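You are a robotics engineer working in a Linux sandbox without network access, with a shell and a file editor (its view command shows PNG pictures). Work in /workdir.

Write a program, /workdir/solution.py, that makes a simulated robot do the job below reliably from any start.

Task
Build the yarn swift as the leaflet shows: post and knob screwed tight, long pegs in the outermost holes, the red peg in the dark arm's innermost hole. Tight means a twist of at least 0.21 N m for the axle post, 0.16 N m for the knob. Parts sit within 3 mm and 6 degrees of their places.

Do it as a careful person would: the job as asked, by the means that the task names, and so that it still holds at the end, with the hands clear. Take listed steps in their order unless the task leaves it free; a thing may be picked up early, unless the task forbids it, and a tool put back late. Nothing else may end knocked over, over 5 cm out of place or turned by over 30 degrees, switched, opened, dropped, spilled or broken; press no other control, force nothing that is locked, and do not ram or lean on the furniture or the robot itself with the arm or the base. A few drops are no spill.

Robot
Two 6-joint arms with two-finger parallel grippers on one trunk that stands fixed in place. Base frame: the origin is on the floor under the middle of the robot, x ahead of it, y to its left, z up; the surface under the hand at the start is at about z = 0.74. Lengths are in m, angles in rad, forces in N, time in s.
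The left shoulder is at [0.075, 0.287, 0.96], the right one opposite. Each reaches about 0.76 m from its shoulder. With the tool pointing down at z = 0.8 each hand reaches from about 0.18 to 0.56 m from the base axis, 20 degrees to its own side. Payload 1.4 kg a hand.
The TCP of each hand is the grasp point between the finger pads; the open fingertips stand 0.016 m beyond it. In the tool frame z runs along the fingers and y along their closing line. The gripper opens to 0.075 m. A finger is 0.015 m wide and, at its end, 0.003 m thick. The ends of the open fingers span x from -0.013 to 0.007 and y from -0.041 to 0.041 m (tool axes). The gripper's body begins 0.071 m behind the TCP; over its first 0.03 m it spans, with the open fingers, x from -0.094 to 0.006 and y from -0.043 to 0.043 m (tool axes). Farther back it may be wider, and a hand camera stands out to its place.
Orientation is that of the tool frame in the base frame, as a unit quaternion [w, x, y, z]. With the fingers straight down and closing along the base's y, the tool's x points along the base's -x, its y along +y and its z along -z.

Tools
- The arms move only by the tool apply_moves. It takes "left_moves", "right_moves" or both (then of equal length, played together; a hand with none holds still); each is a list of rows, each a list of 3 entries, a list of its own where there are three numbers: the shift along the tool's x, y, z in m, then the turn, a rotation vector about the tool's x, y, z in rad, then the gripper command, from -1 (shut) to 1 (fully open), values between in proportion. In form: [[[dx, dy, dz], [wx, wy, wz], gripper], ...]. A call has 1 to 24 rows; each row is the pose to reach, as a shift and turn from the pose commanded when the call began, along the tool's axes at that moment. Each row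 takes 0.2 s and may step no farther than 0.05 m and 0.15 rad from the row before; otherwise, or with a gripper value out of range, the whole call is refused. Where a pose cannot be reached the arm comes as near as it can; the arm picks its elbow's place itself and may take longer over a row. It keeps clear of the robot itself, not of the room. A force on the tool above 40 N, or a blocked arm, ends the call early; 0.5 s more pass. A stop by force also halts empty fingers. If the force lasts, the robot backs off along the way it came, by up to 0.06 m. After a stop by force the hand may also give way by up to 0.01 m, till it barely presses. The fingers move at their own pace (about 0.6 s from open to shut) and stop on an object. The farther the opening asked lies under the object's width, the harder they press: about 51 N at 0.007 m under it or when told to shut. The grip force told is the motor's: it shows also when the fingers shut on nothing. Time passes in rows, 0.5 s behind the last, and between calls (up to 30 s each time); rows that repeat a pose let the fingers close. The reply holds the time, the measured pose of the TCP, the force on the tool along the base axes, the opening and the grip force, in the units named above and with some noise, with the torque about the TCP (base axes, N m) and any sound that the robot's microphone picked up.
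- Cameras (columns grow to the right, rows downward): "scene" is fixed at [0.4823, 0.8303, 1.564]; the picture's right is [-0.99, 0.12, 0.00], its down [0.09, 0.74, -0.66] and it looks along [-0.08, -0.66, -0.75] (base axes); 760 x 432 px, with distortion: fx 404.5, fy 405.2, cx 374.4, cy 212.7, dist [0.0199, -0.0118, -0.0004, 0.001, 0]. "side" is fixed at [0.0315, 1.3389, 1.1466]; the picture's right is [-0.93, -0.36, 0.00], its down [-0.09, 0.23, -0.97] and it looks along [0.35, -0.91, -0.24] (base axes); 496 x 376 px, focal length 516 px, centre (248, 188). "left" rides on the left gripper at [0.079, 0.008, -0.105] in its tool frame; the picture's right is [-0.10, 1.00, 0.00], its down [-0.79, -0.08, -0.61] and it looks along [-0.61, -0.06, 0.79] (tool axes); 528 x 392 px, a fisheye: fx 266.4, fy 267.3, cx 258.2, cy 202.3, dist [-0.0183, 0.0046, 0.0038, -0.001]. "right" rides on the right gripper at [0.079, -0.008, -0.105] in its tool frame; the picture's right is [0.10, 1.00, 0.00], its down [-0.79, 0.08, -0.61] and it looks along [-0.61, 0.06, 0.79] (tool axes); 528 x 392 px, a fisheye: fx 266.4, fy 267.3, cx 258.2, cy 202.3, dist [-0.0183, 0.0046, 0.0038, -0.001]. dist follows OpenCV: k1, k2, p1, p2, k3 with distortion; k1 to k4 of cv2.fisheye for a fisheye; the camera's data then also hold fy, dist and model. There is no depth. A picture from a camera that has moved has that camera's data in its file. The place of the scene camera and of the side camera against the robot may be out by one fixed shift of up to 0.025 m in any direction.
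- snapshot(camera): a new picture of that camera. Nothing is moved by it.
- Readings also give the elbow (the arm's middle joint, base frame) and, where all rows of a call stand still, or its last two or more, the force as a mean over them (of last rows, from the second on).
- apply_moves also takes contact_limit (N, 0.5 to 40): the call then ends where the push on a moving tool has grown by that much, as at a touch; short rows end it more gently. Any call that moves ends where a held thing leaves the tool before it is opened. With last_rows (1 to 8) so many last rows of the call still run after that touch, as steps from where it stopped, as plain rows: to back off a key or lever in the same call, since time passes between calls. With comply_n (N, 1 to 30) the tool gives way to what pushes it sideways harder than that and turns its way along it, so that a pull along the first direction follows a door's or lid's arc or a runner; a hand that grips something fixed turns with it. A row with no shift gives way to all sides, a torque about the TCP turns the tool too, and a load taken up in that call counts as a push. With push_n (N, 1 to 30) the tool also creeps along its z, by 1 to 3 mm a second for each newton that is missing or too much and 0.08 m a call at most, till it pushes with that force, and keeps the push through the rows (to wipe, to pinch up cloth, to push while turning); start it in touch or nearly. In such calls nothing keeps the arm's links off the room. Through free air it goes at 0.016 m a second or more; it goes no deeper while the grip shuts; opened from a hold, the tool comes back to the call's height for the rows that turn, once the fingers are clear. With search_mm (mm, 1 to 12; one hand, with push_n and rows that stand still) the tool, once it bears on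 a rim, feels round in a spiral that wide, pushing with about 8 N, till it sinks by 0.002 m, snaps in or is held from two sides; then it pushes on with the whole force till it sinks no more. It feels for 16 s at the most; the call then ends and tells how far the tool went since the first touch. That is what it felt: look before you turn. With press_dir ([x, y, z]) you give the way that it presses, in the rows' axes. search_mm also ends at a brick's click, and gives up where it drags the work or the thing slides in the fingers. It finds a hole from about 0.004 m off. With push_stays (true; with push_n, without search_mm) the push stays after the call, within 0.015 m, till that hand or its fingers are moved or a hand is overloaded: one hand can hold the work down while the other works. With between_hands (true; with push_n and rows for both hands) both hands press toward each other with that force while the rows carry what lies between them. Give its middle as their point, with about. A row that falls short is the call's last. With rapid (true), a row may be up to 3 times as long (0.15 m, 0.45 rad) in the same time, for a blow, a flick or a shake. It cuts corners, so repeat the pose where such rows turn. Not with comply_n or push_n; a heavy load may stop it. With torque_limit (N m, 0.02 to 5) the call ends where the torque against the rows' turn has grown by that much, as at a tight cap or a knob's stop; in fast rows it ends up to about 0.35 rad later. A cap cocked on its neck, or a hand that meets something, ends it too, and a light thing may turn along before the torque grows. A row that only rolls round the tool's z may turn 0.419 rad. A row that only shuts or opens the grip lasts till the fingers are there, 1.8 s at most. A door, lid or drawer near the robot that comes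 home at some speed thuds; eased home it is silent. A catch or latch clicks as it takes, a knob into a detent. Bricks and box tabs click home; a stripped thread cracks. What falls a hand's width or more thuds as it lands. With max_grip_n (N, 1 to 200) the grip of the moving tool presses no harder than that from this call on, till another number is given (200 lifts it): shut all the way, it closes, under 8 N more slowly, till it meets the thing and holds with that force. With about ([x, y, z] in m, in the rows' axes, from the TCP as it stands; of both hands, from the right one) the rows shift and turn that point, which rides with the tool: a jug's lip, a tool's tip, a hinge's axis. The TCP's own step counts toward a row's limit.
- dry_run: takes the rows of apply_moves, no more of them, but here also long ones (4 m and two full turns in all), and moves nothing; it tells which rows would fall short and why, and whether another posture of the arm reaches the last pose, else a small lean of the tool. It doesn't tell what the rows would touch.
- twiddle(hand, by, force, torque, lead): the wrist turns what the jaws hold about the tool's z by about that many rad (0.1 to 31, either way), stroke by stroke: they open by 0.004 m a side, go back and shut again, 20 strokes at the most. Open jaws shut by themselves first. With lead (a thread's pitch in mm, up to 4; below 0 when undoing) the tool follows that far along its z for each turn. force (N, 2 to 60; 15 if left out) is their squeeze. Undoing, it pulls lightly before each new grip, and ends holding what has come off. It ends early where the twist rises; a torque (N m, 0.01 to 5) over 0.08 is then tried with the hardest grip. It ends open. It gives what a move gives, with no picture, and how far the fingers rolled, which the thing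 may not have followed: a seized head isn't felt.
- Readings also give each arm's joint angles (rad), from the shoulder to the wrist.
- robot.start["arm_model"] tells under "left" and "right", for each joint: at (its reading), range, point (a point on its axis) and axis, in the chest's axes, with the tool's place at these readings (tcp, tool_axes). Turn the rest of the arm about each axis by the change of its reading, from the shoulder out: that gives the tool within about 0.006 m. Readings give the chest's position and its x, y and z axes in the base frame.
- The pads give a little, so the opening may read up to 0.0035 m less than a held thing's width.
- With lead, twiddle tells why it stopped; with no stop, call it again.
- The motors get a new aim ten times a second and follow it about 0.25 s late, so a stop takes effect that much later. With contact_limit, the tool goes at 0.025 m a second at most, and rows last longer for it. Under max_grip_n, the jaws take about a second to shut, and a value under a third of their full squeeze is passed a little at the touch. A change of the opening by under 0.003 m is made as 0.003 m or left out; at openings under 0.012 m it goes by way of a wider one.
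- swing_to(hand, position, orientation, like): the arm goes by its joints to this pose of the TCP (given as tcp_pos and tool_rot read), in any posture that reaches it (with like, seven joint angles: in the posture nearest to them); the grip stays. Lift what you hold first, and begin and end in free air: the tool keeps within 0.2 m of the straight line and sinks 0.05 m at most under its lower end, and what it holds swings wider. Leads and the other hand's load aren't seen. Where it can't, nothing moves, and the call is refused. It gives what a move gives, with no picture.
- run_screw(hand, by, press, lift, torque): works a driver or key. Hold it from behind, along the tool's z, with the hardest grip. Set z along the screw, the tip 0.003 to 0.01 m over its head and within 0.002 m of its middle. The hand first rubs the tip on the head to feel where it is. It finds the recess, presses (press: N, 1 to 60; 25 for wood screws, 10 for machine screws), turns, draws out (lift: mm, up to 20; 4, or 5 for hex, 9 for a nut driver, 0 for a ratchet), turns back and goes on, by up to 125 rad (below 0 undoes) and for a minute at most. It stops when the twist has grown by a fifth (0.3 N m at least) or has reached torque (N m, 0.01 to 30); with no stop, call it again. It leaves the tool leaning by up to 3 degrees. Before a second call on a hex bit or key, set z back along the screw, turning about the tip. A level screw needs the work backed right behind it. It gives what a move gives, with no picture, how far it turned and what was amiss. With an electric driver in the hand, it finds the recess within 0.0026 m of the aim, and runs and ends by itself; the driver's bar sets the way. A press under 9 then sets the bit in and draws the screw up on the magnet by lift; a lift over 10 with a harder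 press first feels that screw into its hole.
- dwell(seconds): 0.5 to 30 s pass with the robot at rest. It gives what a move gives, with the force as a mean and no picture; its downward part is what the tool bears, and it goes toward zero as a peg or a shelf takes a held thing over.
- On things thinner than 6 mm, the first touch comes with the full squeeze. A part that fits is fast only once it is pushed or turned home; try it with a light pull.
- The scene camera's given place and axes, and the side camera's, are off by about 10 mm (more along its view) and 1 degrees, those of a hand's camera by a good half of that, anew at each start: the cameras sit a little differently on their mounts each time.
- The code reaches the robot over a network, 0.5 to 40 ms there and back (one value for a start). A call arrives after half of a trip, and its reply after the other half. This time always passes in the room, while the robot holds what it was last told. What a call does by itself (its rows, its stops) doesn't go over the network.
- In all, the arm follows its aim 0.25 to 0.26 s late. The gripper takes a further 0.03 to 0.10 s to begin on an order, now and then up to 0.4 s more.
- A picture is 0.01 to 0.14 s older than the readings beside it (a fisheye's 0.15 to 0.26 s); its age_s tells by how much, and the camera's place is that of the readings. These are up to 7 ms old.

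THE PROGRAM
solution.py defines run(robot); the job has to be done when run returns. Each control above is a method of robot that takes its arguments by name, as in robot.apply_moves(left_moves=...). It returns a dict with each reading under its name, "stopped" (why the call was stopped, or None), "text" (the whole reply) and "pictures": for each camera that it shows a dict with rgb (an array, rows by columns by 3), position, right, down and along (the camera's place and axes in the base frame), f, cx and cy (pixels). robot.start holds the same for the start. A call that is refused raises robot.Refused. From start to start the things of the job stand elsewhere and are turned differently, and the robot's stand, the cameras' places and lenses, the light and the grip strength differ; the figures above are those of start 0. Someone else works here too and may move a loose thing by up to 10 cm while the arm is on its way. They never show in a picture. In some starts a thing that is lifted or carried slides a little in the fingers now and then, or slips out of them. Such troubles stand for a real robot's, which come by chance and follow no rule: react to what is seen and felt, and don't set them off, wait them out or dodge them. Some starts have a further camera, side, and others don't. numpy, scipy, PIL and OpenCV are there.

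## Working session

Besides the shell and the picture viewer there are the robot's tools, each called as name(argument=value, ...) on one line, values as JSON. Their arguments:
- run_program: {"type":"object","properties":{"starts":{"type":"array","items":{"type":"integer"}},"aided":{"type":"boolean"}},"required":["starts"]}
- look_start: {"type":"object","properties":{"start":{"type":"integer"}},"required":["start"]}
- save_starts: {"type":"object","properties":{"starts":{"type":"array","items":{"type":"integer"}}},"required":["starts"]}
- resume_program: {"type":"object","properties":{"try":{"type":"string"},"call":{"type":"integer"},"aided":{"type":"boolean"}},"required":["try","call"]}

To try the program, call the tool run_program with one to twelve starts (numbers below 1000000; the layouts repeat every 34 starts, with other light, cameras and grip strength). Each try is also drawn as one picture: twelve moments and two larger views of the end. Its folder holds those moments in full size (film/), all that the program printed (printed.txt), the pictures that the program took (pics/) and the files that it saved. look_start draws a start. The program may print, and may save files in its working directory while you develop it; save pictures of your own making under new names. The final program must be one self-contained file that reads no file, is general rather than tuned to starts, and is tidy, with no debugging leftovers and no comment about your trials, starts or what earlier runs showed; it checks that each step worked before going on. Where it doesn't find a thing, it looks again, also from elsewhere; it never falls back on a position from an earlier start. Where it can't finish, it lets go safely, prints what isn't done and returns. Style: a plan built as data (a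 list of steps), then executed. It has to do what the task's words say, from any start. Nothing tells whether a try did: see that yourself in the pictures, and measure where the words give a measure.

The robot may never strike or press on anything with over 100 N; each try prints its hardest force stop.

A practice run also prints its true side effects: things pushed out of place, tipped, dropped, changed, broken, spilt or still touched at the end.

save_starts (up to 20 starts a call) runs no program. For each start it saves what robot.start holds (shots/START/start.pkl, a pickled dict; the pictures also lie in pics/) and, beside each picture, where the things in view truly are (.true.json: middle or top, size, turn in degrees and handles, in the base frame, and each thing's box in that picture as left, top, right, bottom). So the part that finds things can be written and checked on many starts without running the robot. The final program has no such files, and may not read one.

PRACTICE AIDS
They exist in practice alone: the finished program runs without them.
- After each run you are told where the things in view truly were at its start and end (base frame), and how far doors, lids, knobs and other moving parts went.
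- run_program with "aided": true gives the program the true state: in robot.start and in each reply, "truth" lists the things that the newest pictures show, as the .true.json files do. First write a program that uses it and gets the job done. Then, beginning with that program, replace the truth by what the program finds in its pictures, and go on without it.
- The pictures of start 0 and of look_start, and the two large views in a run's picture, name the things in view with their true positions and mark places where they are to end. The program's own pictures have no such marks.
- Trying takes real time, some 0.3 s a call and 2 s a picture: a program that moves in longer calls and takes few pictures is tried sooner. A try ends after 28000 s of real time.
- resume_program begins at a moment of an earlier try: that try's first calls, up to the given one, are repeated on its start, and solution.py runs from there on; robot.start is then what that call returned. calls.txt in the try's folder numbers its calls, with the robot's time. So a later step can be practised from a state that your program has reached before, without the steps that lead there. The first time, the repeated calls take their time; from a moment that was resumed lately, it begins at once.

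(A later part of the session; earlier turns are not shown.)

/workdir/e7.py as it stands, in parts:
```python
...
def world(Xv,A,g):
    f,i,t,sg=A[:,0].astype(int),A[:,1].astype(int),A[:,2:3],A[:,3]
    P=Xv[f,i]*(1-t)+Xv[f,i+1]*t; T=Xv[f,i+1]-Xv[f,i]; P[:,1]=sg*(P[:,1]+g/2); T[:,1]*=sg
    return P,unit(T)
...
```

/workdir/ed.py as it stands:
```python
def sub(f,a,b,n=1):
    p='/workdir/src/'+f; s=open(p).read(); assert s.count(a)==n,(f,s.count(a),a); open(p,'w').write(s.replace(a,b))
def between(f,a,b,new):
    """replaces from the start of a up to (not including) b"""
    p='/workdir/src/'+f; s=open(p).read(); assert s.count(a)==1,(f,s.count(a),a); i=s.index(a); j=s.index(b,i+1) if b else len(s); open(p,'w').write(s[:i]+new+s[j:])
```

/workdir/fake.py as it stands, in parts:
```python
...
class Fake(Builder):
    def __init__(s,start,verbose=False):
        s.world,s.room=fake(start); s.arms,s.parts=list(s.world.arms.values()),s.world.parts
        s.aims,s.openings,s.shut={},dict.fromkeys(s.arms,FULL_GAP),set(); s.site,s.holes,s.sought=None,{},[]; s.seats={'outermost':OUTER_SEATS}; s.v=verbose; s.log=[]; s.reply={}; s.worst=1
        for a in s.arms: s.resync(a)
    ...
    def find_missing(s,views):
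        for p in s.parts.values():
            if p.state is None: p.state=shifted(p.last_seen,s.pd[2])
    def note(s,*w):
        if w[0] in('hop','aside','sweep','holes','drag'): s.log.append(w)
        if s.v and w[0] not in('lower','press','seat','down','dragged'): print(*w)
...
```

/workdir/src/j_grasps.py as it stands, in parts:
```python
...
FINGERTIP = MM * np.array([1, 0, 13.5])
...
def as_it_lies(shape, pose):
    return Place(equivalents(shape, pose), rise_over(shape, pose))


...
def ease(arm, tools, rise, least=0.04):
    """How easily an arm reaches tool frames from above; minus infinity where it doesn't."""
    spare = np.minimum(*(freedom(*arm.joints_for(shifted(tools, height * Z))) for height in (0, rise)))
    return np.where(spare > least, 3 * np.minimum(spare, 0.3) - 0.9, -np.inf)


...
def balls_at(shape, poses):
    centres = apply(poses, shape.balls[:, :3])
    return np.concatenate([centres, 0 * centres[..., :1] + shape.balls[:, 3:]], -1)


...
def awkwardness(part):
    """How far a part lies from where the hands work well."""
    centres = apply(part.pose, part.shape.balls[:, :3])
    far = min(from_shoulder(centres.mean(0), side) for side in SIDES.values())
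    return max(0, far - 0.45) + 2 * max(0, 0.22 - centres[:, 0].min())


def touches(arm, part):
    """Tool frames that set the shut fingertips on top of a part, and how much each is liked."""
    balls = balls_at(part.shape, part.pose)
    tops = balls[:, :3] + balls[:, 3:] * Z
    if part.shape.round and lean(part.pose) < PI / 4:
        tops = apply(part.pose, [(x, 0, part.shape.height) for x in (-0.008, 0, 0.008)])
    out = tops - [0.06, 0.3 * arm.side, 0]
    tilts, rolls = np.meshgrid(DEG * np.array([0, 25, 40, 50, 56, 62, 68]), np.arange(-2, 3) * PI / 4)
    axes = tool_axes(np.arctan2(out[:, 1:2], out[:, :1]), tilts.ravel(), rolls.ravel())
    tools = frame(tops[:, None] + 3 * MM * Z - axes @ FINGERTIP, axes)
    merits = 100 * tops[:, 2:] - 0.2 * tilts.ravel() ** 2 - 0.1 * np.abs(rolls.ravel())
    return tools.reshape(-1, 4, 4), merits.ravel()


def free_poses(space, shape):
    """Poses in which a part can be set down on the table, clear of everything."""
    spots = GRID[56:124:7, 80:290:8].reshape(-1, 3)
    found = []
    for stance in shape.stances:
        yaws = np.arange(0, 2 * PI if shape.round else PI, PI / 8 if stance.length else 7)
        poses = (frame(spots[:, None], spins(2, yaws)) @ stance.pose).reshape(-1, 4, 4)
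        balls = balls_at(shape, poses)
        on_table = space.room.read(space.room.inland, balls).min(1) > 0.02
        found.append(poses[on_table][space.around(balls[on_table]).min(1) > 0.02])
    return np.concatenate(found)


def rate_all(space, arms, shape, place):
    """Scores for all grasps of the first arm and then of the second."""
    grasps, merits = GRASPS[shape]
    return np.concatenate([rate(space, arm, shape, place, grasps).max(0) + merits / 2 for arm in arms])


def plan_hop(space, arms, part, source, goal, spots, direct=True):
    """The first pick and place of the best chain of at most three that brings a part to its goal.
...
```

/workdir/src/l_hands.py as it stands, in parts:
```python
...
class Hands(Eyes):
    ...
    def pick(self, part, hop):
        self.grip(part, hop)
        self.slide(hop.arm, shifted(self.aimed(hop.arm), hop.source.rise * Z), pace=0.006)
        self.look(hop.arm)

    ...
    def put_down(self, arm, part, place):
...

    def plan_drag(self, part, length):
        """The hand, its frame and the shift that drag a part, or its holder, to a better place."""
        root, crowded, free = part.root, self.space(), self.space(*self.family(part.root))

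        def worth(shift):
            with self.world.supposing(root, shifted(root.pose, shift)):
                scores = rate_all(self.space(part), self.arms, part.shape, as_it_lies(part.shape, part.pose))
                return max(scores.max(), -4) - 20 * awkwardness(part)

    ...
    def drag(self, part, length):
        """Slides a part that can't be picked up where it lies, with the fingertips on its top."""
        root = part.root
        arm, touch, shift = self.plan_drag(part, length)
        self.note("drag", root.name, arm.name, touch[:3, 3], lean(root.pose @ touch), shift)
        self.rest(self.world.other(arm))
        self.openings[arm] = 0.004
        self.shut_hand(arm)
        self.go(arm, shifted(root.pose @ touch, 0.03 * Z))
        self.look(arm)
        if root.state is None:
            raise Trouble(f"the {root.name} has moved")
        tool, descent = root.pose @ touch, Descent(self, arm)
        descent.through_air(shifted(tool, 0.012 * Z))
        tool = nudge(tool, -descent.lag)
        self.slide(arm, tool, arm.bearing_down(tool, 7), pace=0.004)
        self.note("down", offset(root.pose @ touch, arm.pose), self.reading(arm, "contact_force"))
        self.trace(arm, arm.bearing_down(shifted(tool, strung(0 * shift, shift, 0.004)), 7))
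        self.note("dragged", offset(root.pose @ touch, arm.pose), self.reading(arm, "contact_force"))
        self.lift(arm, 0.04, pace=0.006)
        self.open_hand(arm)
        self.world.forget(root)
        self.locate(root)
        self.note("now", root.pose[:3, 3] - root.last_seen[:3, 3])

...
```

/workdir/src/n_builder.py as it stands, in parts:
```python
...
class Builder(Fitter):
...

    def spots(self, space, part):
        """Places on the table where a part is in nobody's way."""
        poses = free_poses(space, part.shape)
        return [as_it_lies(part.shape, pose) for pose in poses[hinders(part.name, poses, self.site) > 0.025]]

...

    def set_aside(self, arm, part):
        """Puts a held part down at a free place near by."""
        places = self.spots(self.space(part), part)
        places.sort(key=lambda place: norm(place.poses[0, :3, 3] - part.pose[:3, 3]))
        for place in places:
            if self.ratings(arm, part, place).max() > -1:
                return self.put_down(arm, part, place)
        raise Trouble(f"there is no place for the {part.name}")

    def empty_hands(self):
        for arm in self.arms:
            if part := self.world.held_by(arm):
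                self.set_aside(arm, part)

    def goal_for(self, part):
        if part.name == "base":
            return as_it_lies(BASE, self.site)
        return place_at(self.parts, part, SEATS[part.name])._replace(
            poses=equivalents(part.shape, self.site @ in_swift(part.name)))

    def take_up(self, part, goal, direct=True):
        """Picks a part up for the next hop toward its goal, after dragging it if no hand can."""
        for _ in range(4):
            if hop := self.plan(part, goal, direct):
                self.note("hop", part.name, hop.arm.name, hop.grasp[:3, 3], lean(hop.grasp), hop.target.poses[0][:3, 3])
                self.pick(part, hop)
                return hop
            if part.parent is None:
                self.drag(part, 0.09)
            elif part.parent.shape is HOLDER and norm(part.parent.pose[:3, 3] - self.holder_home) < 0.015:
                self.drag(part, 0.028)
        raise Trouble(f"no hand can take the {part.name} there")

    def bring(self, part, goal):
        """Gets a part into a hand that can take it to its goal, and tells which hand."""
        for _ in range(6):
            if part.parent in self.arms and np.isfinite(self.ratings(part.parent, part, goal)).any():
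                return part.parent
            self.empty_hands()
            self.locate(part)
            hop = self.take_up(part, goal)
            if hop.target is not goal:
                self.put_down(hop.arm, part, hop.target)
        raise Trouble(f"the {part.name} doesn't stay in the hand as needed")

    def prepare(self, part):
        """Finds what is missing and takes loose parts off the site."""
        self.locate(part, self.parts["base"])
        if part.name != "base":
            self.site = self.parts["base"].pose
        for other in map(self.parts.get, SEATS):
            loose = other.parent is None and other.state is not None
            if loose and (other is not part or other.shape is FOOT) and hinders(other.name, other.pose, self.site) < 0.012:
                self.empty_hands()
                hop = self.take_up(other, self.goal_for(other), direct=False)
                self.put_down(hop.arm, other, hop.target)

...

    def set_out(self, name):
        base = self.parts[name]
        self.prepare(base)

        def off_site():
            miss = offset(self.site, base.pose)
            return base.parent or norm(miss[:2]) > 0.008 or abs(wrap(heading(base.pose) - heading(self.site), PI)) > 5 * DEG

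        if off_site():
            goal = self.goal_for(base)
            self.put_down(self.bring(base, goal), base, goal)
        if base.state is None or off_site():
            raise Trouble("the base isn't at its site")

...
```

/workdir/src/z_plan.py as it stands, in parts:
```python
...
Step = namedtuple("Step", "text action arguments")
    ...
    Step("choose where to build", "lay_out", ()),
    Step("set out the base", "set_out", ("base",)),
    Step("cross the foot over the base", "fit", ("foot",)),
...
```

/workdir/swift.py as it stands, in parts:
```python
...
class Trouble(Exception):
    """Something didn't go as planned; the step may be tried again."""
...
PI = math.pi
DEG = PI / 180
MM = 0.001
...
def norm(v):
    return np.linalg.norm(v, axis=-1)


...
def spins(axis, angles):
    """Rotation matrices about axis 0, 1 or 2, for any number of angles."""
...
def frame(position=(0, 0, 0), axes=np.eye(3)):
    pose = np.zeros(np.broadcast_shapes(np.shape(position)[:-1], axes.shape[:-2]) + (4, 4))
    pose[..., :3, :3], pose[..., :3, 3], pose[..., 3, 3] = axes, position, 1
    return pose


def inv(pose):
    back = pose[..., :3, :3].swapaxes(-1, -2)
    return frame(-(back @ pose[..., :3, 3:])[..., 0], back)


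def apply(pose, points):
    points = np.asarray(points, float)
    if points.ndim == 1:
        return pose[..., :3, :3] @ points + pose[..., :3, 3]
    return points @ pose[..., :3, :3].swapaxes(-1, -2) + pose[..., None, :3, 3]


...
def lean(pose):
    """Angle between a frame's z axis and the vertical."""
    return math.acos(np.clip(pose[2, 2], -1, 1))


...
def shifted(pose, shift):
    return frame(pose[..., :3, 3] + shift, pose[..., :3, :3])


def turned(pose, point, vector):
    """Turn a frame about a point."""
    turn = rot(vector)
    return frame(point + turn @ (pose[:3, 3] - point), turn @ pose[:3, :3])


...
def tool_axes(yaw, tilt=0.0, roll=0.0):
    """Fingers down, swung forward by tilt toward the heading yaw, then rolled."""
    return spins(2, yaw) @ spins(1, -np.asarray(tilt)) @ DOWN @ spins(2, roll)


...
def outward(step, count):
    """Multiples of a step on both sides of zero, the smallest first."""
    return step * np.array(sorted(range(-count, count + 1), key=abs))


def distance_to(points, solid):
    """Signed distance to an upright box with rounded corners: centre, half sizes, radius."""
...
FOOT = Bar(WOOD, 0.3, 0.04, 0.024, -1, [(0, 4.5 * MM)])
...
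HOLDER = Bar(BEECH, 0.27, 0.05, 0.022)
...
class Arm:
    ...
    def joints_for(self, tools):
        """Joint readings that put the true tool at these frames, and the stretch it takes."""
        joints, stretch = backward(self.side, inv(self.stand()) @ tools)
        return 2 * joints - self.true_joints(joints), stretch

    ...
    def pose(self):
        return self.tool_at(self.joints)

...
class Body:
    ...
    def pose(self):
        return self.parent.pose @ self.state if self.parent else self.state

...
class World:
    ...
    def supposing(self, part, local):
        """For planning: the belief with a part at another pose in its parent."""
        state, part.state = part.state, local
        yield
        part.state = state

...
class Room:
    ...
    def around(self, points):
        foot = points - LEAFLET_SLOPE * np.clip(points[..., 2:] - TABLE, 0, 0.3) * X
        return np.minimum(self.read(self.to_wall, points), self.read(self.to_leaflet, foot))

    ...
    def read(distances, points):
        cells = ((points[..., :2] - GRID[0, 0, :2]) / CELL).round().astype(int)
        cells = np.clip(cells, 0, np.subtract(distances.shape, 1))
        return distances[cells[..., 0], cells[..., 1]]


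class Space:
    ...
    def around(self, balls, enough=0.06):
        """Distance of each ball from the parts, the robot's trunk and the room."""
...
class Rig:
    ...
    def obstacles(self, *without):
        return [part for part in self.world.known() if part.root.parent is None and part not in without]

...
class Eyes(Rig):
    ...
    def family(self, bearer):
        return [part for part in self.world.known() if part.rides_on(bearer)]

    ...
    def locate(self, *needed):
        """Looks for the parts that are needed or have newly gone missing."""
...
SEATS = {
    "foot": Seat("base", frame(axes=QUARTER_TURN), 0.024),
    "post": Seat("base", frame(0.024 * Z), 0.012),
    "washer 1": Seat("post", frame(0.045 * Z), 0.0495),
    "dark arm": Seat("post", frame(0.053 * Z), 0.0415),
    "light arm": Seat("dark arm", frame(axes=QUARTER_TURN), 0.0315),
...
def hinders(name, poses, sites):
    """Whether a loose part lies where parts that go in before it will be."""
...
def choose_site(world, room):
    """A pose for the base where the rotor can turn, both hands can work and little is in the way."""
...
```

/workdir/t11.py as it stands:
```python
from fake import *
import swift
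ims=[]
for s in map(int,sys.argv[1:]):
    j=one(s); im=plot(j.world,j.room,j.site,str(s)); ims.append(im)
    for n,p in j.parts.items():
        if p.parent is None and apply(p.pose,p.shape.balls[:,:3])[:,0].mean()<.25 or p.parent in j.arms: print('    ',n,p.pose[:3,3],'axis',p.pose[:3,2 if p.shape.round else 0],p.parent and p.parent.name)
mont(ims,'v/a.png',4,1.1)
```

```bash
cd /workdir && export OMP_NUM_THREADS=1 OPENBLAS_NUM_THREADS=1 && python3 t11.py 9 27 24 14 | cut -c1-200; python3 fake.py 27 | cut -c1-200 | head
```

```text
9 1s site [0.41 0.17] 150 hops 2 aside 0 drag 0 sweeps 0 span [] holes [] [] FAIL cross the foot over the base: no hand can get at the foot
     washer 1 [0.211 0.278 0.74 ] axis [0. 0. 1.] None
27 6s site [0.39 0.18] -150 hops 2 aside 0 drag 2 sweeps 0 span [] holes [] [] FAIL cross the foot over the base: no hand can get at the foot
24 27s site [0.4  0.15] 150 hops 17 aside 0 drag 2 sweeps 2 span [3.9, 3.9] holes [-0.0, -0.1, -0.3, -0.3, -0.3] [] ok
14 17s site [0.39 0.36] -135 hops 15 aside 0 drag 1 sweeps 2 span [3.9, 3.9] holes [-0.1, -0.1, -0.5, -0.5, -0.4] [] ok
hop post left [-0.006  0.     0.029] 1.8325957145940461 [ 0.264 -0.016  0.755]
hop base left [ 0.004 -0.     0.019] 3.141592653589793 [0.395 0.185 0.74 ]
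drag foot left [0.02  0.014 0.039] 2.705260340591211 [-0.017  0.042  0.   ]
now [-0.017  0.042  0.   ]
drag foot left [ 0.    -0.002  0.039] 2.705260340591211 [0.   0.09 0.  ]
now [0.   0.09 0.  ]
27 6s site [0.39 0.18] -150 hops 2 aside 0 drag 2 sweeps 0 span [] holes [] [] FAIL cross the foot over the base: no hand can get at the footTraceback (most recent call last):
  File "/workdir/fake.py", line 35, in one
    try: getattr(j,step.action)(*step.arguments)
         ~~~~~~~~~~~~~~~~~~~~~~^^^^^^^^^^^^^^^^^
  File "/workdir/swift.py", line 2234, in fit
    fitting = self.fitting(part, seat)
  File "/workdir/swift.py", line 2228, in fitting
    arm = self.bring(part, place_at(self.parts, part, seat))
  File "/workdir/swift.py", line 2192, in bring
    hop = self.take_up(part, goal)
  File "/workdir/swift.py", line 2180, in take_up
    self.drag(part, 0.09)
    ~~~~~~~~~^^^^^^^^^^^^
  File "/workdir/swift.py", line 1852, in drag
    arm, touch, shift = self.plan_drag(part, length)
                        ~~~~~~~~~~~~~~^^^^^^^^^^^^^^
  File "/workdir/fake.py", line 11, in plan_drag
    def plan_drag(s,p,l): s.pd=super().plan_drag(p,l); return s.pd
                               ~~~~~~~~~~~~~~~~~^^^^^
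  File "/workdir/swift.py", line 1847, in plan_drag
    raise Trouble(f"no hand can get at the {part.name}")
swift.Trouble: no hand can get at the foot
```

View /workdir/v/a.png

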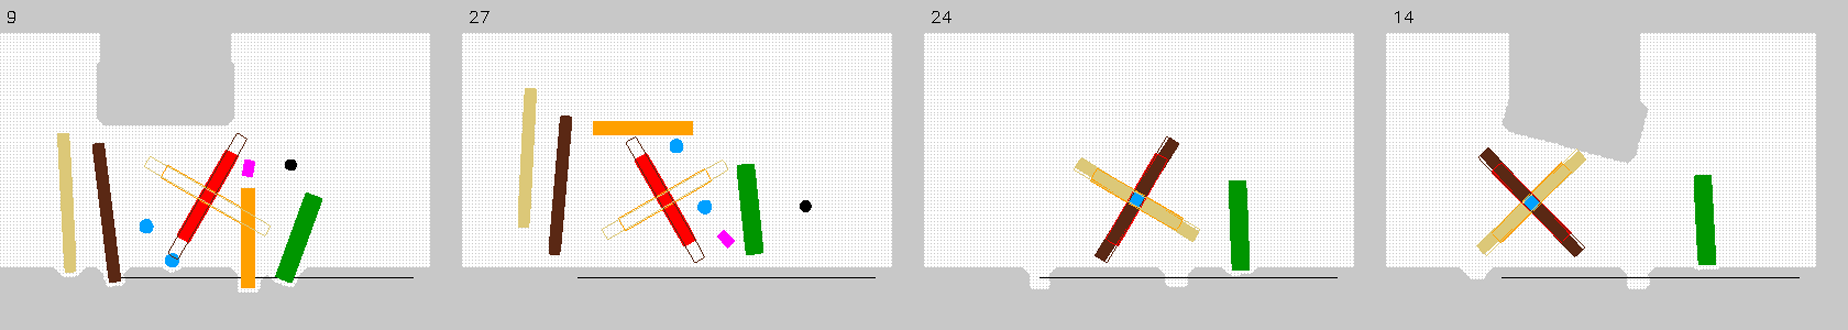

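```bash
cd /workdir && export OMP_NUM_THREADS=1 OPENBLAS_NUM_THREADS=1 && python3 - <<'E'
from ed import *
between('j_grasps.py','def touches(arm, part):','def free_poses','''def touch_points(part):
    """Places on top of a part at which the fingertips can drag it."""
    shape = part.shape
    if not shape.round:
        return apply(part.pose, [(sign * x, 0, shape.height) for x in (0.03, 0.08, 0.13) for sign in (1, -1)])
    if lean(part.pose) < PI / 4:
        return apply(part.pose, [shape.height * Z])
    return apply(part.pose, shape.balls[:, :3]) + shape.balls[:, 3:] * Z


def touches(arm, point):
    """Tool frames that set the shut fingertips on a point, and how much each is liked."""
    out = point - [0.06, 0.3 * arm.side, 0]
    tilts, rolls = np.reshape(np.meshgrid(DEG * np.array([0, 25, 40, 50, 56, 62, 68]), outward(PI / 4, 2)), (2, -1))
    axes = tool_axes(math.atan2(out[1], out[0]), tilts, rolls)
    return frame(point + 3 * MM * Z - axes @ FINGERTIP, axes), -0.2 * tilts ** 2 - 0.1 * np.abs(rolls)


def dragged(part, point, shift, stages=4):
    """The poses through which a part trails behind a point of it that is dragged."""
    poses, step, balls = [part.pose], shift / stages, part.shape.balls
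    middle = np.average(balls[:, :3], 0, balls[:, 3] ** 3)
    extent = np.average(norm(balls[:, :3] - middle) + balls[:, 3], 0, balls[:, 3] ** 3)
    for stage in range(stages):
        lever = (point + stage * step - apply(poses[-1], middle)) * [1, 1, 0]
        turn = np.cross(lever, step) / (extent ** 2 + lever @ lever)
        poses.append(shifted(turned(poses[-1], point + stage * step, turn), step))
    return np.array(poses[1:])


def gap_between(poses, shape, other):
    """Distance from a shape at some poses to a part."""
    centres = apply(inv(other.pose) @ poses, shape.balls[:, :3])
    return (distance_to(centres, other.shape.bounds) - shape.balls[:, 3]).min(-1)


''')
between('l_hands.py','    def plan_drag(self, part, length):','        self.note("drag"','''    def access(self, part):
        """The score of the best grasp on a part where it lies."""
        return rate_all(self.space(part), self.arms, part.shape, as_it_lies(part.shape, part.pose)).max()

    def best_touch(self, root, point, shift):
        """Score, hand and tool frame for dragging a part by a point."""
        crowded, free = self.space(), self.space(*self.family(root))
        options = []
        for arm in self.arms:
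            tools, scores = touches(arm, point)
            for space, share in ((crowded, 0), (free, 0.5), (free, 1)):
                scores += ease(arm, shifted(tools, share * shift), 0.03, 0.01) / 2
                if np.isfinite(scores).any():
                    joints = arm.joints_for(shifted(tools, share * shift + 0.012 * Z))[0]
                    clearance = space.clearance(arm, joints, 0.0)
                    scores += np.where(clearance > 0.008, 100 * np.minimum(clearance, 0.012), -np.inf)
            options.append((scores.max(), arm, tools[scores.argmax()]))
        return max(options, key=lambda option: option[0])

    def plan_drag(self, part, length):
        """The hand, its frame and the shift that drag a part, or its holder, to a better place."""
        root, free = part.root, self.space(*self.family(part.root))

        def worth(pose):
            with self.world.supposing(root, pose):
                return max(self.access(part), -4) - 20 * awkwardness(part)

        def room_left(poses):
            balls = balls_at(root.shape, poses)
            return min(free.around(balls).min(), self.room.read(self.room.inland, balls).min() - 0.015)

        enough, now, options = min(0.008, room_left(root.pose) - MM), worth(root.pose), []
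        for point in touch_points(root):
            for shift in np.concatenate([size * spins(2, np.arange(12) * PI / 6)[..., 0] for size in (length / 2, length)]):
                poses = dragged(root, point, shift)
                if room_left(poses) > enough and (value := worth(poses[-1])) > now + 0.2:
                    options.append((value + 30 * point[2] - 5 * norm(shift), point, shift))
        for _, point, shift in sorted(options, key=lambda option: -option[0]):
            score, arm, tool = self.best_touch(root, point, shift)
            if np.isfinite(score):
                return arm, inv(root.pose) @ tool, shift
        return None

    def drag(self, root, arm, touch, shift):
        """Slides a part along the table, with the shut fingertips on its top."""
''')
between('n_builder.py','    def spots(self, space, part):','    def set_aside','''    def spots(self, space, part, clear_of=None):
        """Places on the table where a part is in nobody's way."""
        poses = free_poses(space, part.shape)
        poses = poses[hinders(part.name, poses, self.site) > 0.025]
        if clear_of:
            poses = poses[gap_between(poses, part.shape, clear_of) > 0.1]
        return [as_it_lies(part.shape, pose) for pose in poses]

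    def plan(self, part, goal, direct=True, clear_of=None):
        space, source = self.space(part), as_it_lies(part.shape, part.pose)
        if part.name in SEATS and part.parent:
            source = source._replace(rise=SEATS[part.name].depth + 0.02)
        return plan_hop(space, self.arms, part, source, goal, lambda: self.spots(space, part, clear_of), direct)

''')
between('n_builder.py','    def take_up(self','    def bring(','''    def loose_parts(self):
        return [part for part in self.obstacles() if part.name in SEATS and part.parent is None]

    def free_up(self, part):
        """For a part that no hand can take up: drags it, or else takes a neighbour away."""
        root, drag = part.root, None
        if root is part:
            drag = self.plan_drag(part, 0.09)
        elif root.shape is HOLDER and norm(root.pose[:3, 3] - self.holder_home) < 0.017:
            drag = self.plan_drag(part, 0.026)
        if drag:
            return self.drag(root, *drag)
        gaps = {other: gap_between(other.pose, other.shape, part) for other in self.loose_parts() if other is not part}
        for other in sorted(gaps, key=gaps.get):
            if gaps[other] < 0.08 and (hop := self.plan(other, self.goal_for(other), False, part)):
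                self.note("aside", other.name)
                self.pick(other, hop)
                return self.put_down(hop.arm, other, hop.target)
        raise Trouble(f"no hand can get at the {part.name}")

    def take_up(self, part, goal, direct=True):
        """Picks a part up for the next hop toward its goal."""
        self.empty_hands()
        for _ in range(5):
            self.locate(part)
            if hop := self.plan(part, goal, direct):
                self.note("hop", part.name, hop.arm.name, hop.grasp[:3, 3], lean(hop.grasp), hop.target.poses[0][:3, 3])
                self.pick(part, hop)
                return hop
            self.free_up(part)
        raise Trouble(f"no hand can take the {part.name} there")

''')
sub('n_builder.py','''            self.empty_hands()
            self.locate(part)
            hop = self.take_up(part, goal)''','''            hop = self.take_up(part, goal)''')
between('n_builder.py','        for other in map(self.parts.get, SEATS):','    def set_out','''        for other in self.loose_parts():
            stays = other.state is None or other is part and other.shape is not FOOT
            if not stays and hinders(other.name, other.pose, self.site) < 0.012:
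                hop = self.take_up(other, self.goal_for(other), direct=False)
                self.put_down(hop.arm, other, hop.target)

    def lay_out(self):
        self.locate(self.parts["base"], self.parts["holder"])
        self.site = choose_site(self.world, self.room)
        if self.holder_home is None:
            self.holder_home = self.parts["holder"].pose[:3, 3]

    def gather(self):
        """Drags in the parts that lie out of reach while the table is still open."""
        self.empty_hands()
        for part in self.loose_parts():
            for _ in range(4):
                if part.state is not None and not np.isfinite(self.access(part)):
                    self.free_up(part)
        self.lay_out()

''')
sub('z_plan.py','''    Step("set out the base"''','''    Step("bring all parts within reach", "gather", ()),
    Step("set out the base"''')
s=open('fake.py').read()
s=s.replace("s.site,s.holes,s.sought=None,{},[];","s.site,s.holes,s.sought,s.holder_home=None,{},[],None;")
s=s.replace("def plan_drag(s,p,l): s.pd=super().plan_drag(p,l); return s.pd","def drag(s,p,a,t,sh): s.pd=dragged(p,apply(p.pose@t,FINGERTIP),sh)[-1]; super().drag(p,a,t,sh)").replace("shifted(p.last_seen,s.pd[2])","s.pd")
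open('fake.py','w').write(s)
E
python3 build.py && python3 fake.py 6 9 14 16 21 24 27 28 2>&1 | sort -n | cut -c1-230; python3 fake.py 9 | grep -v '^holes\|^rotor' | cut -c1-150 | head -14
```

```text
6 17s site [0.4  0.14] -165 hops 16 aside 0 drag 1 sweeps 2 span [3.9, 3.9] holes [-0.1, -0.3, -0.4, -0.4, -0.4] [] ok
9 21s site [0.4  0.18] -150 hops 16 aside 0 drag 5 sweeps 2 span [3.9, 3.9] holes [-0.0, -0.1, -0.1, -0.4, -6.1] [] ok
14 16s site [0.39 0.36] -135 hops 15 aside 0 drag 1 sweeps 2 span [3.9, 3.9] holes [-0.1, -0.1, -0.5, -0.5, -0.4] [] ok
16 24s site [0.39 0.15] 45 hops 17 aside 0 drag 1 sweeps 4 span [3.9, 3.9] holes [-0.0, -0.3, -0.4, -0.5, -0.6] [] ok
21 23s site [0.4  0.13] -135 hops 17 aside 0 drag 1 sweeps 2 span [3.9, 3.9] holes [-0.0, -0.2, -0.3, -0.5, -0.4] [] ok
24 29s site [0.4  0.17] 150 hops 17 aside 0 drag 2 sweeps 2 span [3.9, 3.9] holes [-0.0, -0.1, -0.3, -0.3, -0.3] [] ok
27 19s site [0.4  0.18] -150 hops 16 aside 0 drag 1 sweeps 2 span [3.9, 3.9] holes [-0.0, -0.1, -0.1, -0.5, -0.3] [] ok
28 23s site [0.4  0.15] 30 hops 16 aside 0 drag 1 sweeps 4 span [3.9, 3.9] holes [-0.2, -0.4, -0.4, -0.4, -0.5] [] ok
drag dark arm left [0.03  0.001 0.036] 3.141592653589793 [0.078 0.045 0.   ]
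now [0.078 0.043 0.   ]
drag foot left [ 0.081 -0.001  0.04 ] 3.141592653589793 [0.023 0.039 0.   ]
now [0.024 0.022 0.   ]
drag foot left [-0.03  -0.001  0.04 ] 3.141592653589793 [0.09 0.   0.  ]
now [0.089 0.002 0.   ]
drag post left [-0.031  0.002  0.025] 2.705260340591211 [-0.078 -0.045  0.   ]
now [-0.062 -0.023  0.   ]
hop washer 2 left [ 0.    -0.     0.018] 3.141592653589793 [ 0.315 -0.04   0.74 ]
hop base left [ 0.004 -0.     0.019] 3.141592653589793 [0.395 0.185 0.74 ]
hop foot left [0.056 0.    0.019] 3.141592653589793 [0.395 0.185 0.74 ]
hop post right [-0.004  0.     0.031] 2.356194490192345 [0.35 0.04 0.74]
hop post left [0.    0.    0.033] 3.141592653589793 [0.395 0.185 0.764]
hop washer 1 left [0.    0.001 0.017] 2.6179938779914944 [0.395 0.185 0.809]
```

run_program(starts=[1,2,3,5,6,8,9,14,16,21,27,28], aided=true)

```text
start 1: the program ran to its end; ended at 1566 s after 697 calls; force stops 0; side effects: none; picture: runs/024_start1/film.png
truly, at the start (base frame, m): swift base middle [0.481, 0.242, 0.758], turned 99.0 degrees; cross foot middle [0.467, 0.012, 0.752], turned -5.0 degrees; glide washer middle [0.584, 0.174, 0.744], turned -100.0 degrees; glide washer middle [0.701, 0.123, 0.744], turned -49.0 degrees; dark arm middle [0.528, 0.474, 0.75], turned 171.0 degrees; light arm middle [0.505, 0.632, 0.75], turned 165.0 degrees; long peg middle [0.399, -0.151, 0.803], turned -110.0 degrees; long peg middle [0.45, -0.169, 0.803], turned -110.0 degrees; long peg middle [0.502, -0.188, 0.803], turned -110.0 degrees; long peg middle [0.554, -0.207, 0.803], turned -110.0 degrees; short peg middle [0.347, -0.132, 0.779], turned -110.0 degrees; axle post middle [0.642, -0.181, 0.755], turned -123.0 degrees; knob middle [0.612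, 0.261, 0.75], turned -149.0 degrees; peg holder middle [0.45, -0.169, 0.751], turned -110.0 degrees
truly, at the end (base frame, m): swift base middle [0.394, 0.186, 0.758], turned -134.0 degrees; cross foot middle [0.394, 0.186, 0.752], turned -44.0 degrees; glide washer middle [0.394, 0.187, 0.841], turned -103.0 degrees; glide washer middle [0.394, 0.187, 0.813], turned -174.0 degrees; dark arm middle [0.395, 0.186, 0.827], turned 45.0 degrees; light arm middle [0.395, 0.186, 0.827], turned -47.0 degrees; long peg middle [0.53, 0.321, 0.879], turned 135.0 degrees; long peg middle [0.264, 0.325, 0.879], turned -166.0 degrees; long peg middle [0.259, 0.053, 0.879], turned -88.0 degrees; long peg middle [0.525, 0.049, 0.879], turned 43.0 degrees; short peg middle [0.449, 0.239, 0.854], turned -60.0 degrees; axle post middle [0.394, 0.186, 0.811], turned 164.0 degrees; knob middle [0.394, 0.186, 0.856], turned -75.0 degrees; peg holder middle [0.448, -0.17, 0.751], turned -110.0 degrees
03] press 12 [-1.4 -2.3  2.8 -0.6  0.6 -0.2] [-0.5  0.8  8.6]
[604] press 12 [-1.5 -1.7 -0.1 -0.4  0.6 -0.1] [-0.4  0.8 11.9]
[605] press 12 [-1.3 -1.8 -0.8 -0.3  0.5 -0.2] [-1.  -0.6 14.3]
[606] press 14 [-1.3 -2.2 -1.5 -0.2  0.3 -0.2] [ 0.  -0.2 15.3]
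[607] press 14 [-1.5 -2.1 -1.6 -0.2  0.3 -0.1] [-0.6 -1.4 14. ]
[611] seat long peg 3 [ 0.9 -0.5  1.8  0.1 -0.1 -0. ] True
MARK s14 call 611
[611] holes [np.float64(-1.1), np.float64(-1.1), np.float64(-0.4), np.float64(-0.4)]
[611] rotor -90.471
[611] sweep -90.471 left dark arm [ 0.113 -0.     0.019] 1.479
[624] rotor -0.876
[624] hop long peg 4 right [-0.001 -0.     0.087] 2.618 [0.27  0.053 0.821]
[634]   held long peg 4 [0. 0. 0. 0. 0. 0.] [ 0.89 56.  ]
[636]   held long peg 4 [-0.4  0.   0.  -0.2 -0.5  0.1] [ 0.91 55.  ]
[639]   held long peg 4 [-0.1 -0.  -0.1  0.2 -0.2 -0.1] [ 0.87 56.  ]
[642] press 11 [-0.4 -3.9  6.2 -0.6  0.5 -0.2] [-0.7  1.1  7.5]
[643] press 11 [ 0.1 -3.3 -0.8 -0.5  0.4 -0.3] [0.1 1.4 9. ]
[644] press 11 [-0.2 -3.1 -1.6 -0.4  0.4 -0.3] [ 0.1 -0.8 14.5]
[645] press 11 [-0.1 -3.  -1.8 -0.4  0.4 -0.3] [-0.1 -0.5 14.7]
[646] press 14 [-0.3 -4.6 -2.7 -0.7  0.2 -0.1] [-1.3 -1.9 14. ]
[647] press 14 [-0.5 -4.1 -2.8 -0.6  0.2 -0.2] [-0.6 -0.6 15.2]
[652] seat long peg 4 [-0.5  0.1  0.   0.3  2.8 -0.2] True
MARK s15 call 652
[655] inner [0.053 0.   ]
[657] inner [0.047 1.186]
MARK s16 call 657
[657] holes [np.float64(-0.9), np.float64(-0.7), np.float64(-0.7), np.float64(-0.4)]
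[657] hop red peg left [-0.001 -0.     0.041] 2.618 [0.455 0.141 0.82 ]
[666]   held red peg [0. 0. 0. 0. 0. 0.] [ 0.92 23.93]
[668]   held red peg [ 0.   0.4 -0.6  0.1 -1.  -0. ] [ 0.92 23.99]
[671]   held red peg [ 0.2 -0.  -0.7 -0.3 -1.   0.1] [ 0.92 24.  ]
[674] press 11 [-0.5  1.3 11.1  0.4  0.2  0. ] [ 1.7 -1.7  8.7]
[675] press 11 [-0.6  1.4  9.8  0.4  0.2  0. ] [ 0.2 -0.3 10.8]
[676] press 11 [-0.5  1.1  9.5  0.4  0.1 -0. ] [-1.6  0.3 11. ]
[677] press 14 [-2.1  1.8  3.5  0.5  0.4  0. ] [ 0.7  0.2 12.9]
[678] press 14 [-2.   1.8  0.   0.5  0.3  0. ] [ 0.4  0.2 15. ]
[679] press 14 [-2.2  0.5  0.1  0.4  0.2 -0.1] [ 0.1  0.2 16.1]
[684] seat red peg [ 1.6 -0.4  1.7 -1.1 -2.2  0.3] True
MARK s17 call 684
[684] rotor 88.741
[684] sweep 88.741 left dark arm [ 0.113 -0.     0.019] 1.478
[696] ASTRAY base [[0.86 9.29]] [0.   0.67] [0.402 0.189 0.74 ]
[696]    -> [0.402 0.189 0.74 ]
[696] rotor 2.134
MARK s18 call 696
MARK s19 call 697












END calls 697 real 1978s cpu 121s ["233 the washer 1 doesn't go in"]

start 2: the program ran to its end; ended at 822 s after 359 calls; force stops 0; side effects: sw washer0 is still touched; picture: runs/024_start2/film.png
truly, at the start (base frame, m): swift base middle [0.468, 0.167, 0.758], turned 12.0 degrees; cross foot middle [0.528, -0.098, 0.752], turned 9.0 degrees; glide washer middle [0.574, 0.035, 0.744], turned -46.0 degrees; glide washer middle [0.326, -0.102, 0.744], turned -20.0 degrees; dark arm middle [0.457, 0.311, 0.75], turned -8.0 degrees; light arm middle [0.567, 0.491, 0.75], turned -158.0 degrees; long peg middle [0.386, -0.271, 0.803], turned -104.0 degrees; long peg middle [0.439, -0.284, 0.803], turned -104.0 degrees; long peg middle [0.493, -0.297, 0.803], turned -104.0 degrees; long peg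 middle [0.546, -0.31, 0.803], turned -104.0 degrees; short peg middle [0.333, -0.258, 0.779], turned -104.0 degrees; axle post middle [0.305, -0.326, 0.755], turned -53.0 degrees; knob middle [0.375, 0.007, 0.75], turned 175.0 degrees; peg holder middle [0.439, -0.284, 0.751], turned -104.0 degrees
truly, at the end (base frame, m): swift base middle [0.504, 0.149, 0.758], turned 29.0 degrees; cross foot middle [0.504, 0.148, 0.752], turned 119.0 degrees; glide washer middle [0.504, 0.152, 0.991], turned -8.0 degrees; glide washer middle [0.326, -0.102, 0.744], turned -20.0 degrees; dark arm middle [0.457, 0.311, 0.75], turned -8.0 degrees; light arm middle [0.567, 0.491, 0.75], turned -158.0 degrees; long peg middle [0.38, -0.272, 0.803], turned -179.0 degrees; long peg middle [0.434, -0.284, 0.803], turned -104.0 degrees; long peg middle [0.488, -0.297, 0.803], turned -104.0 degrees; long peg middle [0.541, -0.31, 0.803], turned -102.0 degrees; short peg middle [0.327, -0.259, 0.779], turned -80.0 degrees; axle post middle [0.504, 0.149, 0.811], turned 35.0 degrees; knob middle [0.375, 0.007, 0.75], turned 175.0 degrees; peg holder middle [0.434, -0.284, 0.751], turned -103.0 degrees; leaflet middle [0.814, 0.15, 0.873], turned -90.0 degrees
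 [-0.001 -0.     0.   ]
[327] ASTRAY base [[ 0.03 83.89]] [0.   0.73] [0.445 0.141 0.74 ]
[327]    -> [0.454 0.14  0.74 ]
[327]   held washer 1 [-0.  -0.1 -0.2  0.3 -0.4 -0.4] [ 0.79 23.4 ]
[329] lower [ 0.  -1.   5.8 -0.2 -0.7 -0.2] [ 0.001 -0.001  0.   ]
[330] ASTRAY base [[ 0.05 85.45]] [0.   0.73] [0.454 0.14  0.74 ]
[330]    -> [0.463 0.14  0.74 ]
[330]   held washer 1 [-0.   0.  -0.1  0.1 -0.2 -0. ] [ 0.66 23.42]
[332] lower [ 0.8 -1.1  5.3 -0.6 -1.1 -0.1] [-0.     0.002  0.   ]
[333] ASTRAY base [[ 0.03 85.18]] [0.   0.73] [0.463 0.14  0.74 ]
[333]    -> [0.473 0.139 0.74 ]
[333]   held washer 1 [ 0.2 -0.3 -0.3  0.1 -0.3 -0.1] [ 0.7  22.43]
[335] lower [-0.6 -1.8  6.3 -0.4 -1.  -0.1] [-0.001 -0.002  0.   ]
[336] ASTRAY base [[ 0.06 84.53]] [0.   0.73] [0.473 0.139 0.74 ]
[336]    -> [0.481 0.139 0.74 ]
[336]   held washer 1 [ 0.1  0.   0.   0.2  0.1 -0. ] [ 0.73 22.43]
[338] lower [ 1.  -0.4  6.4 -0.8 -0.5 -0.5] [0.002 0.001 0.   ]
[339] ASTRAY base [[ 0.05 85.85]] [0.   0.73] [0.481 0.138 0.74 ]
[339]    -> [0.491 0.139 0.74 ]
[339]   held washer 1 [-0.  -0.3  0.2  0.2 -0.1 -0.1] [ 0.79 22.44]
[341] lower [-3.2 -0.9  6.2 -0.9 -0.6 -0.4] [-0.002  0.001  0.   ]
[341] TROUBLE put the first washer on : the washer 1 doesn't go in
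[343]   held washer 1 [0.  0.2 0.4 0.2 0.5 0.5] [ 0.44 24.43]
[344] TROUBLE put the first washer on : there is no place for the washer 1
[346]   held washer 1 [-0.3 -0.2  0.6  0.1  0.5 -0.5] [ 0.58 26.39]
[347] TROUBLE put the first washer on : there is no place for the washer 1
[349]   held washer 1 [-0.2  0.2  0.2 -0.  -0.2  0. ] [ 0.48 26.41]
[350] TROUBLE put the first washer on : there is no place for the washer 1
[351] TROUBLE put the first washer on : there is no place for the washer 1
[352] TROUBLE put the first washer on : there is no place for the washer 1
GAVE UP put the first washer on
take the hands clear: there is no place for the washer 1
take the hands clear: there is no place for the washer 1
take the hands clear: there is no place for the washer 1
take the hands clear: there is no place for the washer 1
take the hands clear: there is no place for the washer 1
take the hands clear: there is no place for the washer 1












END calls 359 real 900s cpu 99s ["341 the washer 1 doesn't go in", '344 there is no place for the washer 1', '347 there is no place for the washer 1', '350 there is no place for the washer 1', '351 there is no place for the washer 1', '352 there is no place for the washer 1', 'GAVE UP']

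start 3: the program ran to its end; ended at 1598 s after 701 calls; force stops 0; side effects: none; picture: runs/024_start3/film.png
truly, at the start (base frame, m): swift base middle [0.414, 0.234, 0.758], turned -72.0 degrees; cross foot middle [0.291, 0.09, 0.752], turned 82.0 degrees; glide washer middle [0.542, 0.117, 0.744], turned -98.0 degrees; glide washer middle [0.603, 0.254, 0.744], turned 103.0 degrees; dark arm middle [0.659, 0.495, 0.75], turned 178.0 degrees; light arm middle [0.546, 0.615, 0.75], turned 172.0 degrees; long peg middle [0.363, -0.259, 0.803], turned -77.0 degrees; long peg middle [0.417, -0.247, 0.803], turned -77.0 degrees; long peg middle [0.471, -0.235, 0.803], turned -77.0 degrees; long peg middle [0.524, -0.223, 0.803], turned -77.0 degrees; short peg middle [0.31, -0.271, 0.779], turned -77.0 degrees; axle post middle [0.538, -0.03, 0.755], turned -45.0 degrees; knob middle [0.598, -0.119, 0.75], turned -30.0 degrees; peg holder middle [0.417, -0.247, 0.751], turned -77.0 degrees
truly, at the end (base frame, m): swift base middle [0.396, 0.17, 0.758], turned 78.0 degrees; cross foot middle [0.396, 0.17, 0.752], turned 169.0 degrees; glide washer middle [0.396, 0.17, 0.813], turned -54.0 degrees; glide washer middle [0.396, 0.171, 0.841], turned -146.0 degrees; dark arm middle [0.396, 0.17, 0.827], turned -100.0 degrees; light arm middle [0.396, 0.17, 0.827], turned -11.0 degrees; long peg middle [0.43, 0.357, 0.879], turned 168.0 degrees; long peg middle [0.209, 0.205, 0.879], turned -102.0 degrees; long peg middle [0.362, -0.017, 0.879], turned 123.0 degrees; long peg middle [0.583, 0.136, 0.879], turned 48.0 degrees; short peg middle [0.383, 0.096, 0.854], turned 167.0 degrees; axle post middle [0.396, 0.17, 0.811], turned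 -88.0 degrees; knob middle [0.396, 0.17, 0.856], turned -91.0 degrees; peg holder middle [0.415, -0.247, 0.751], turned -77.0 degrees
1), np.float64(-1.3), np.float64(-0.8), np.float64(-0.3)]
[596] rotor -91.362
[596] sweep -91.362 left light arm [ 0.113 -0.     0.019] 1.474
[609] rotor -0.638
[609] hop long peg 4 right [-0.     0.001  0.087] 2.88 [ 0.364 -0.016  0.821]
[620]   held long peg 4 [0. 0. 0. 0. 0. 0.] [ 0.73 16.39]
[622] ASTRAY dark arm [[  0.7  173.57]] [0.   0.94] [0.401 0.17  0.817]
[622]    -> [0.401 0.17  0.817]
[622]   held long peg 4 [-0.  -0.   0.1  0.   0.1  0. ] [ 1.   16.41]
[625]   held long peg 4 [-0.   0.   0.1 -0.   0.1 -0. ] [ 0.88 16.42]
[628] press 11 [-3.  -2.  13.  -0.5  1.2 -0.4] [-1.  -1.5  9.9]
[629] press 11 [-1.8 -1.5 12.6 -0.5  1.  -0.4] [-0.8  0.3 11. ]
[632]   held long peg 4 [-0.1 -0.1  0.2  0.1  0.1  0. ] [ 1.   16.47]
[636] press 12 [-1.6 -1.3 13.4 -0.4  1.  -0.5] [-0.4 -0.3 10. ]
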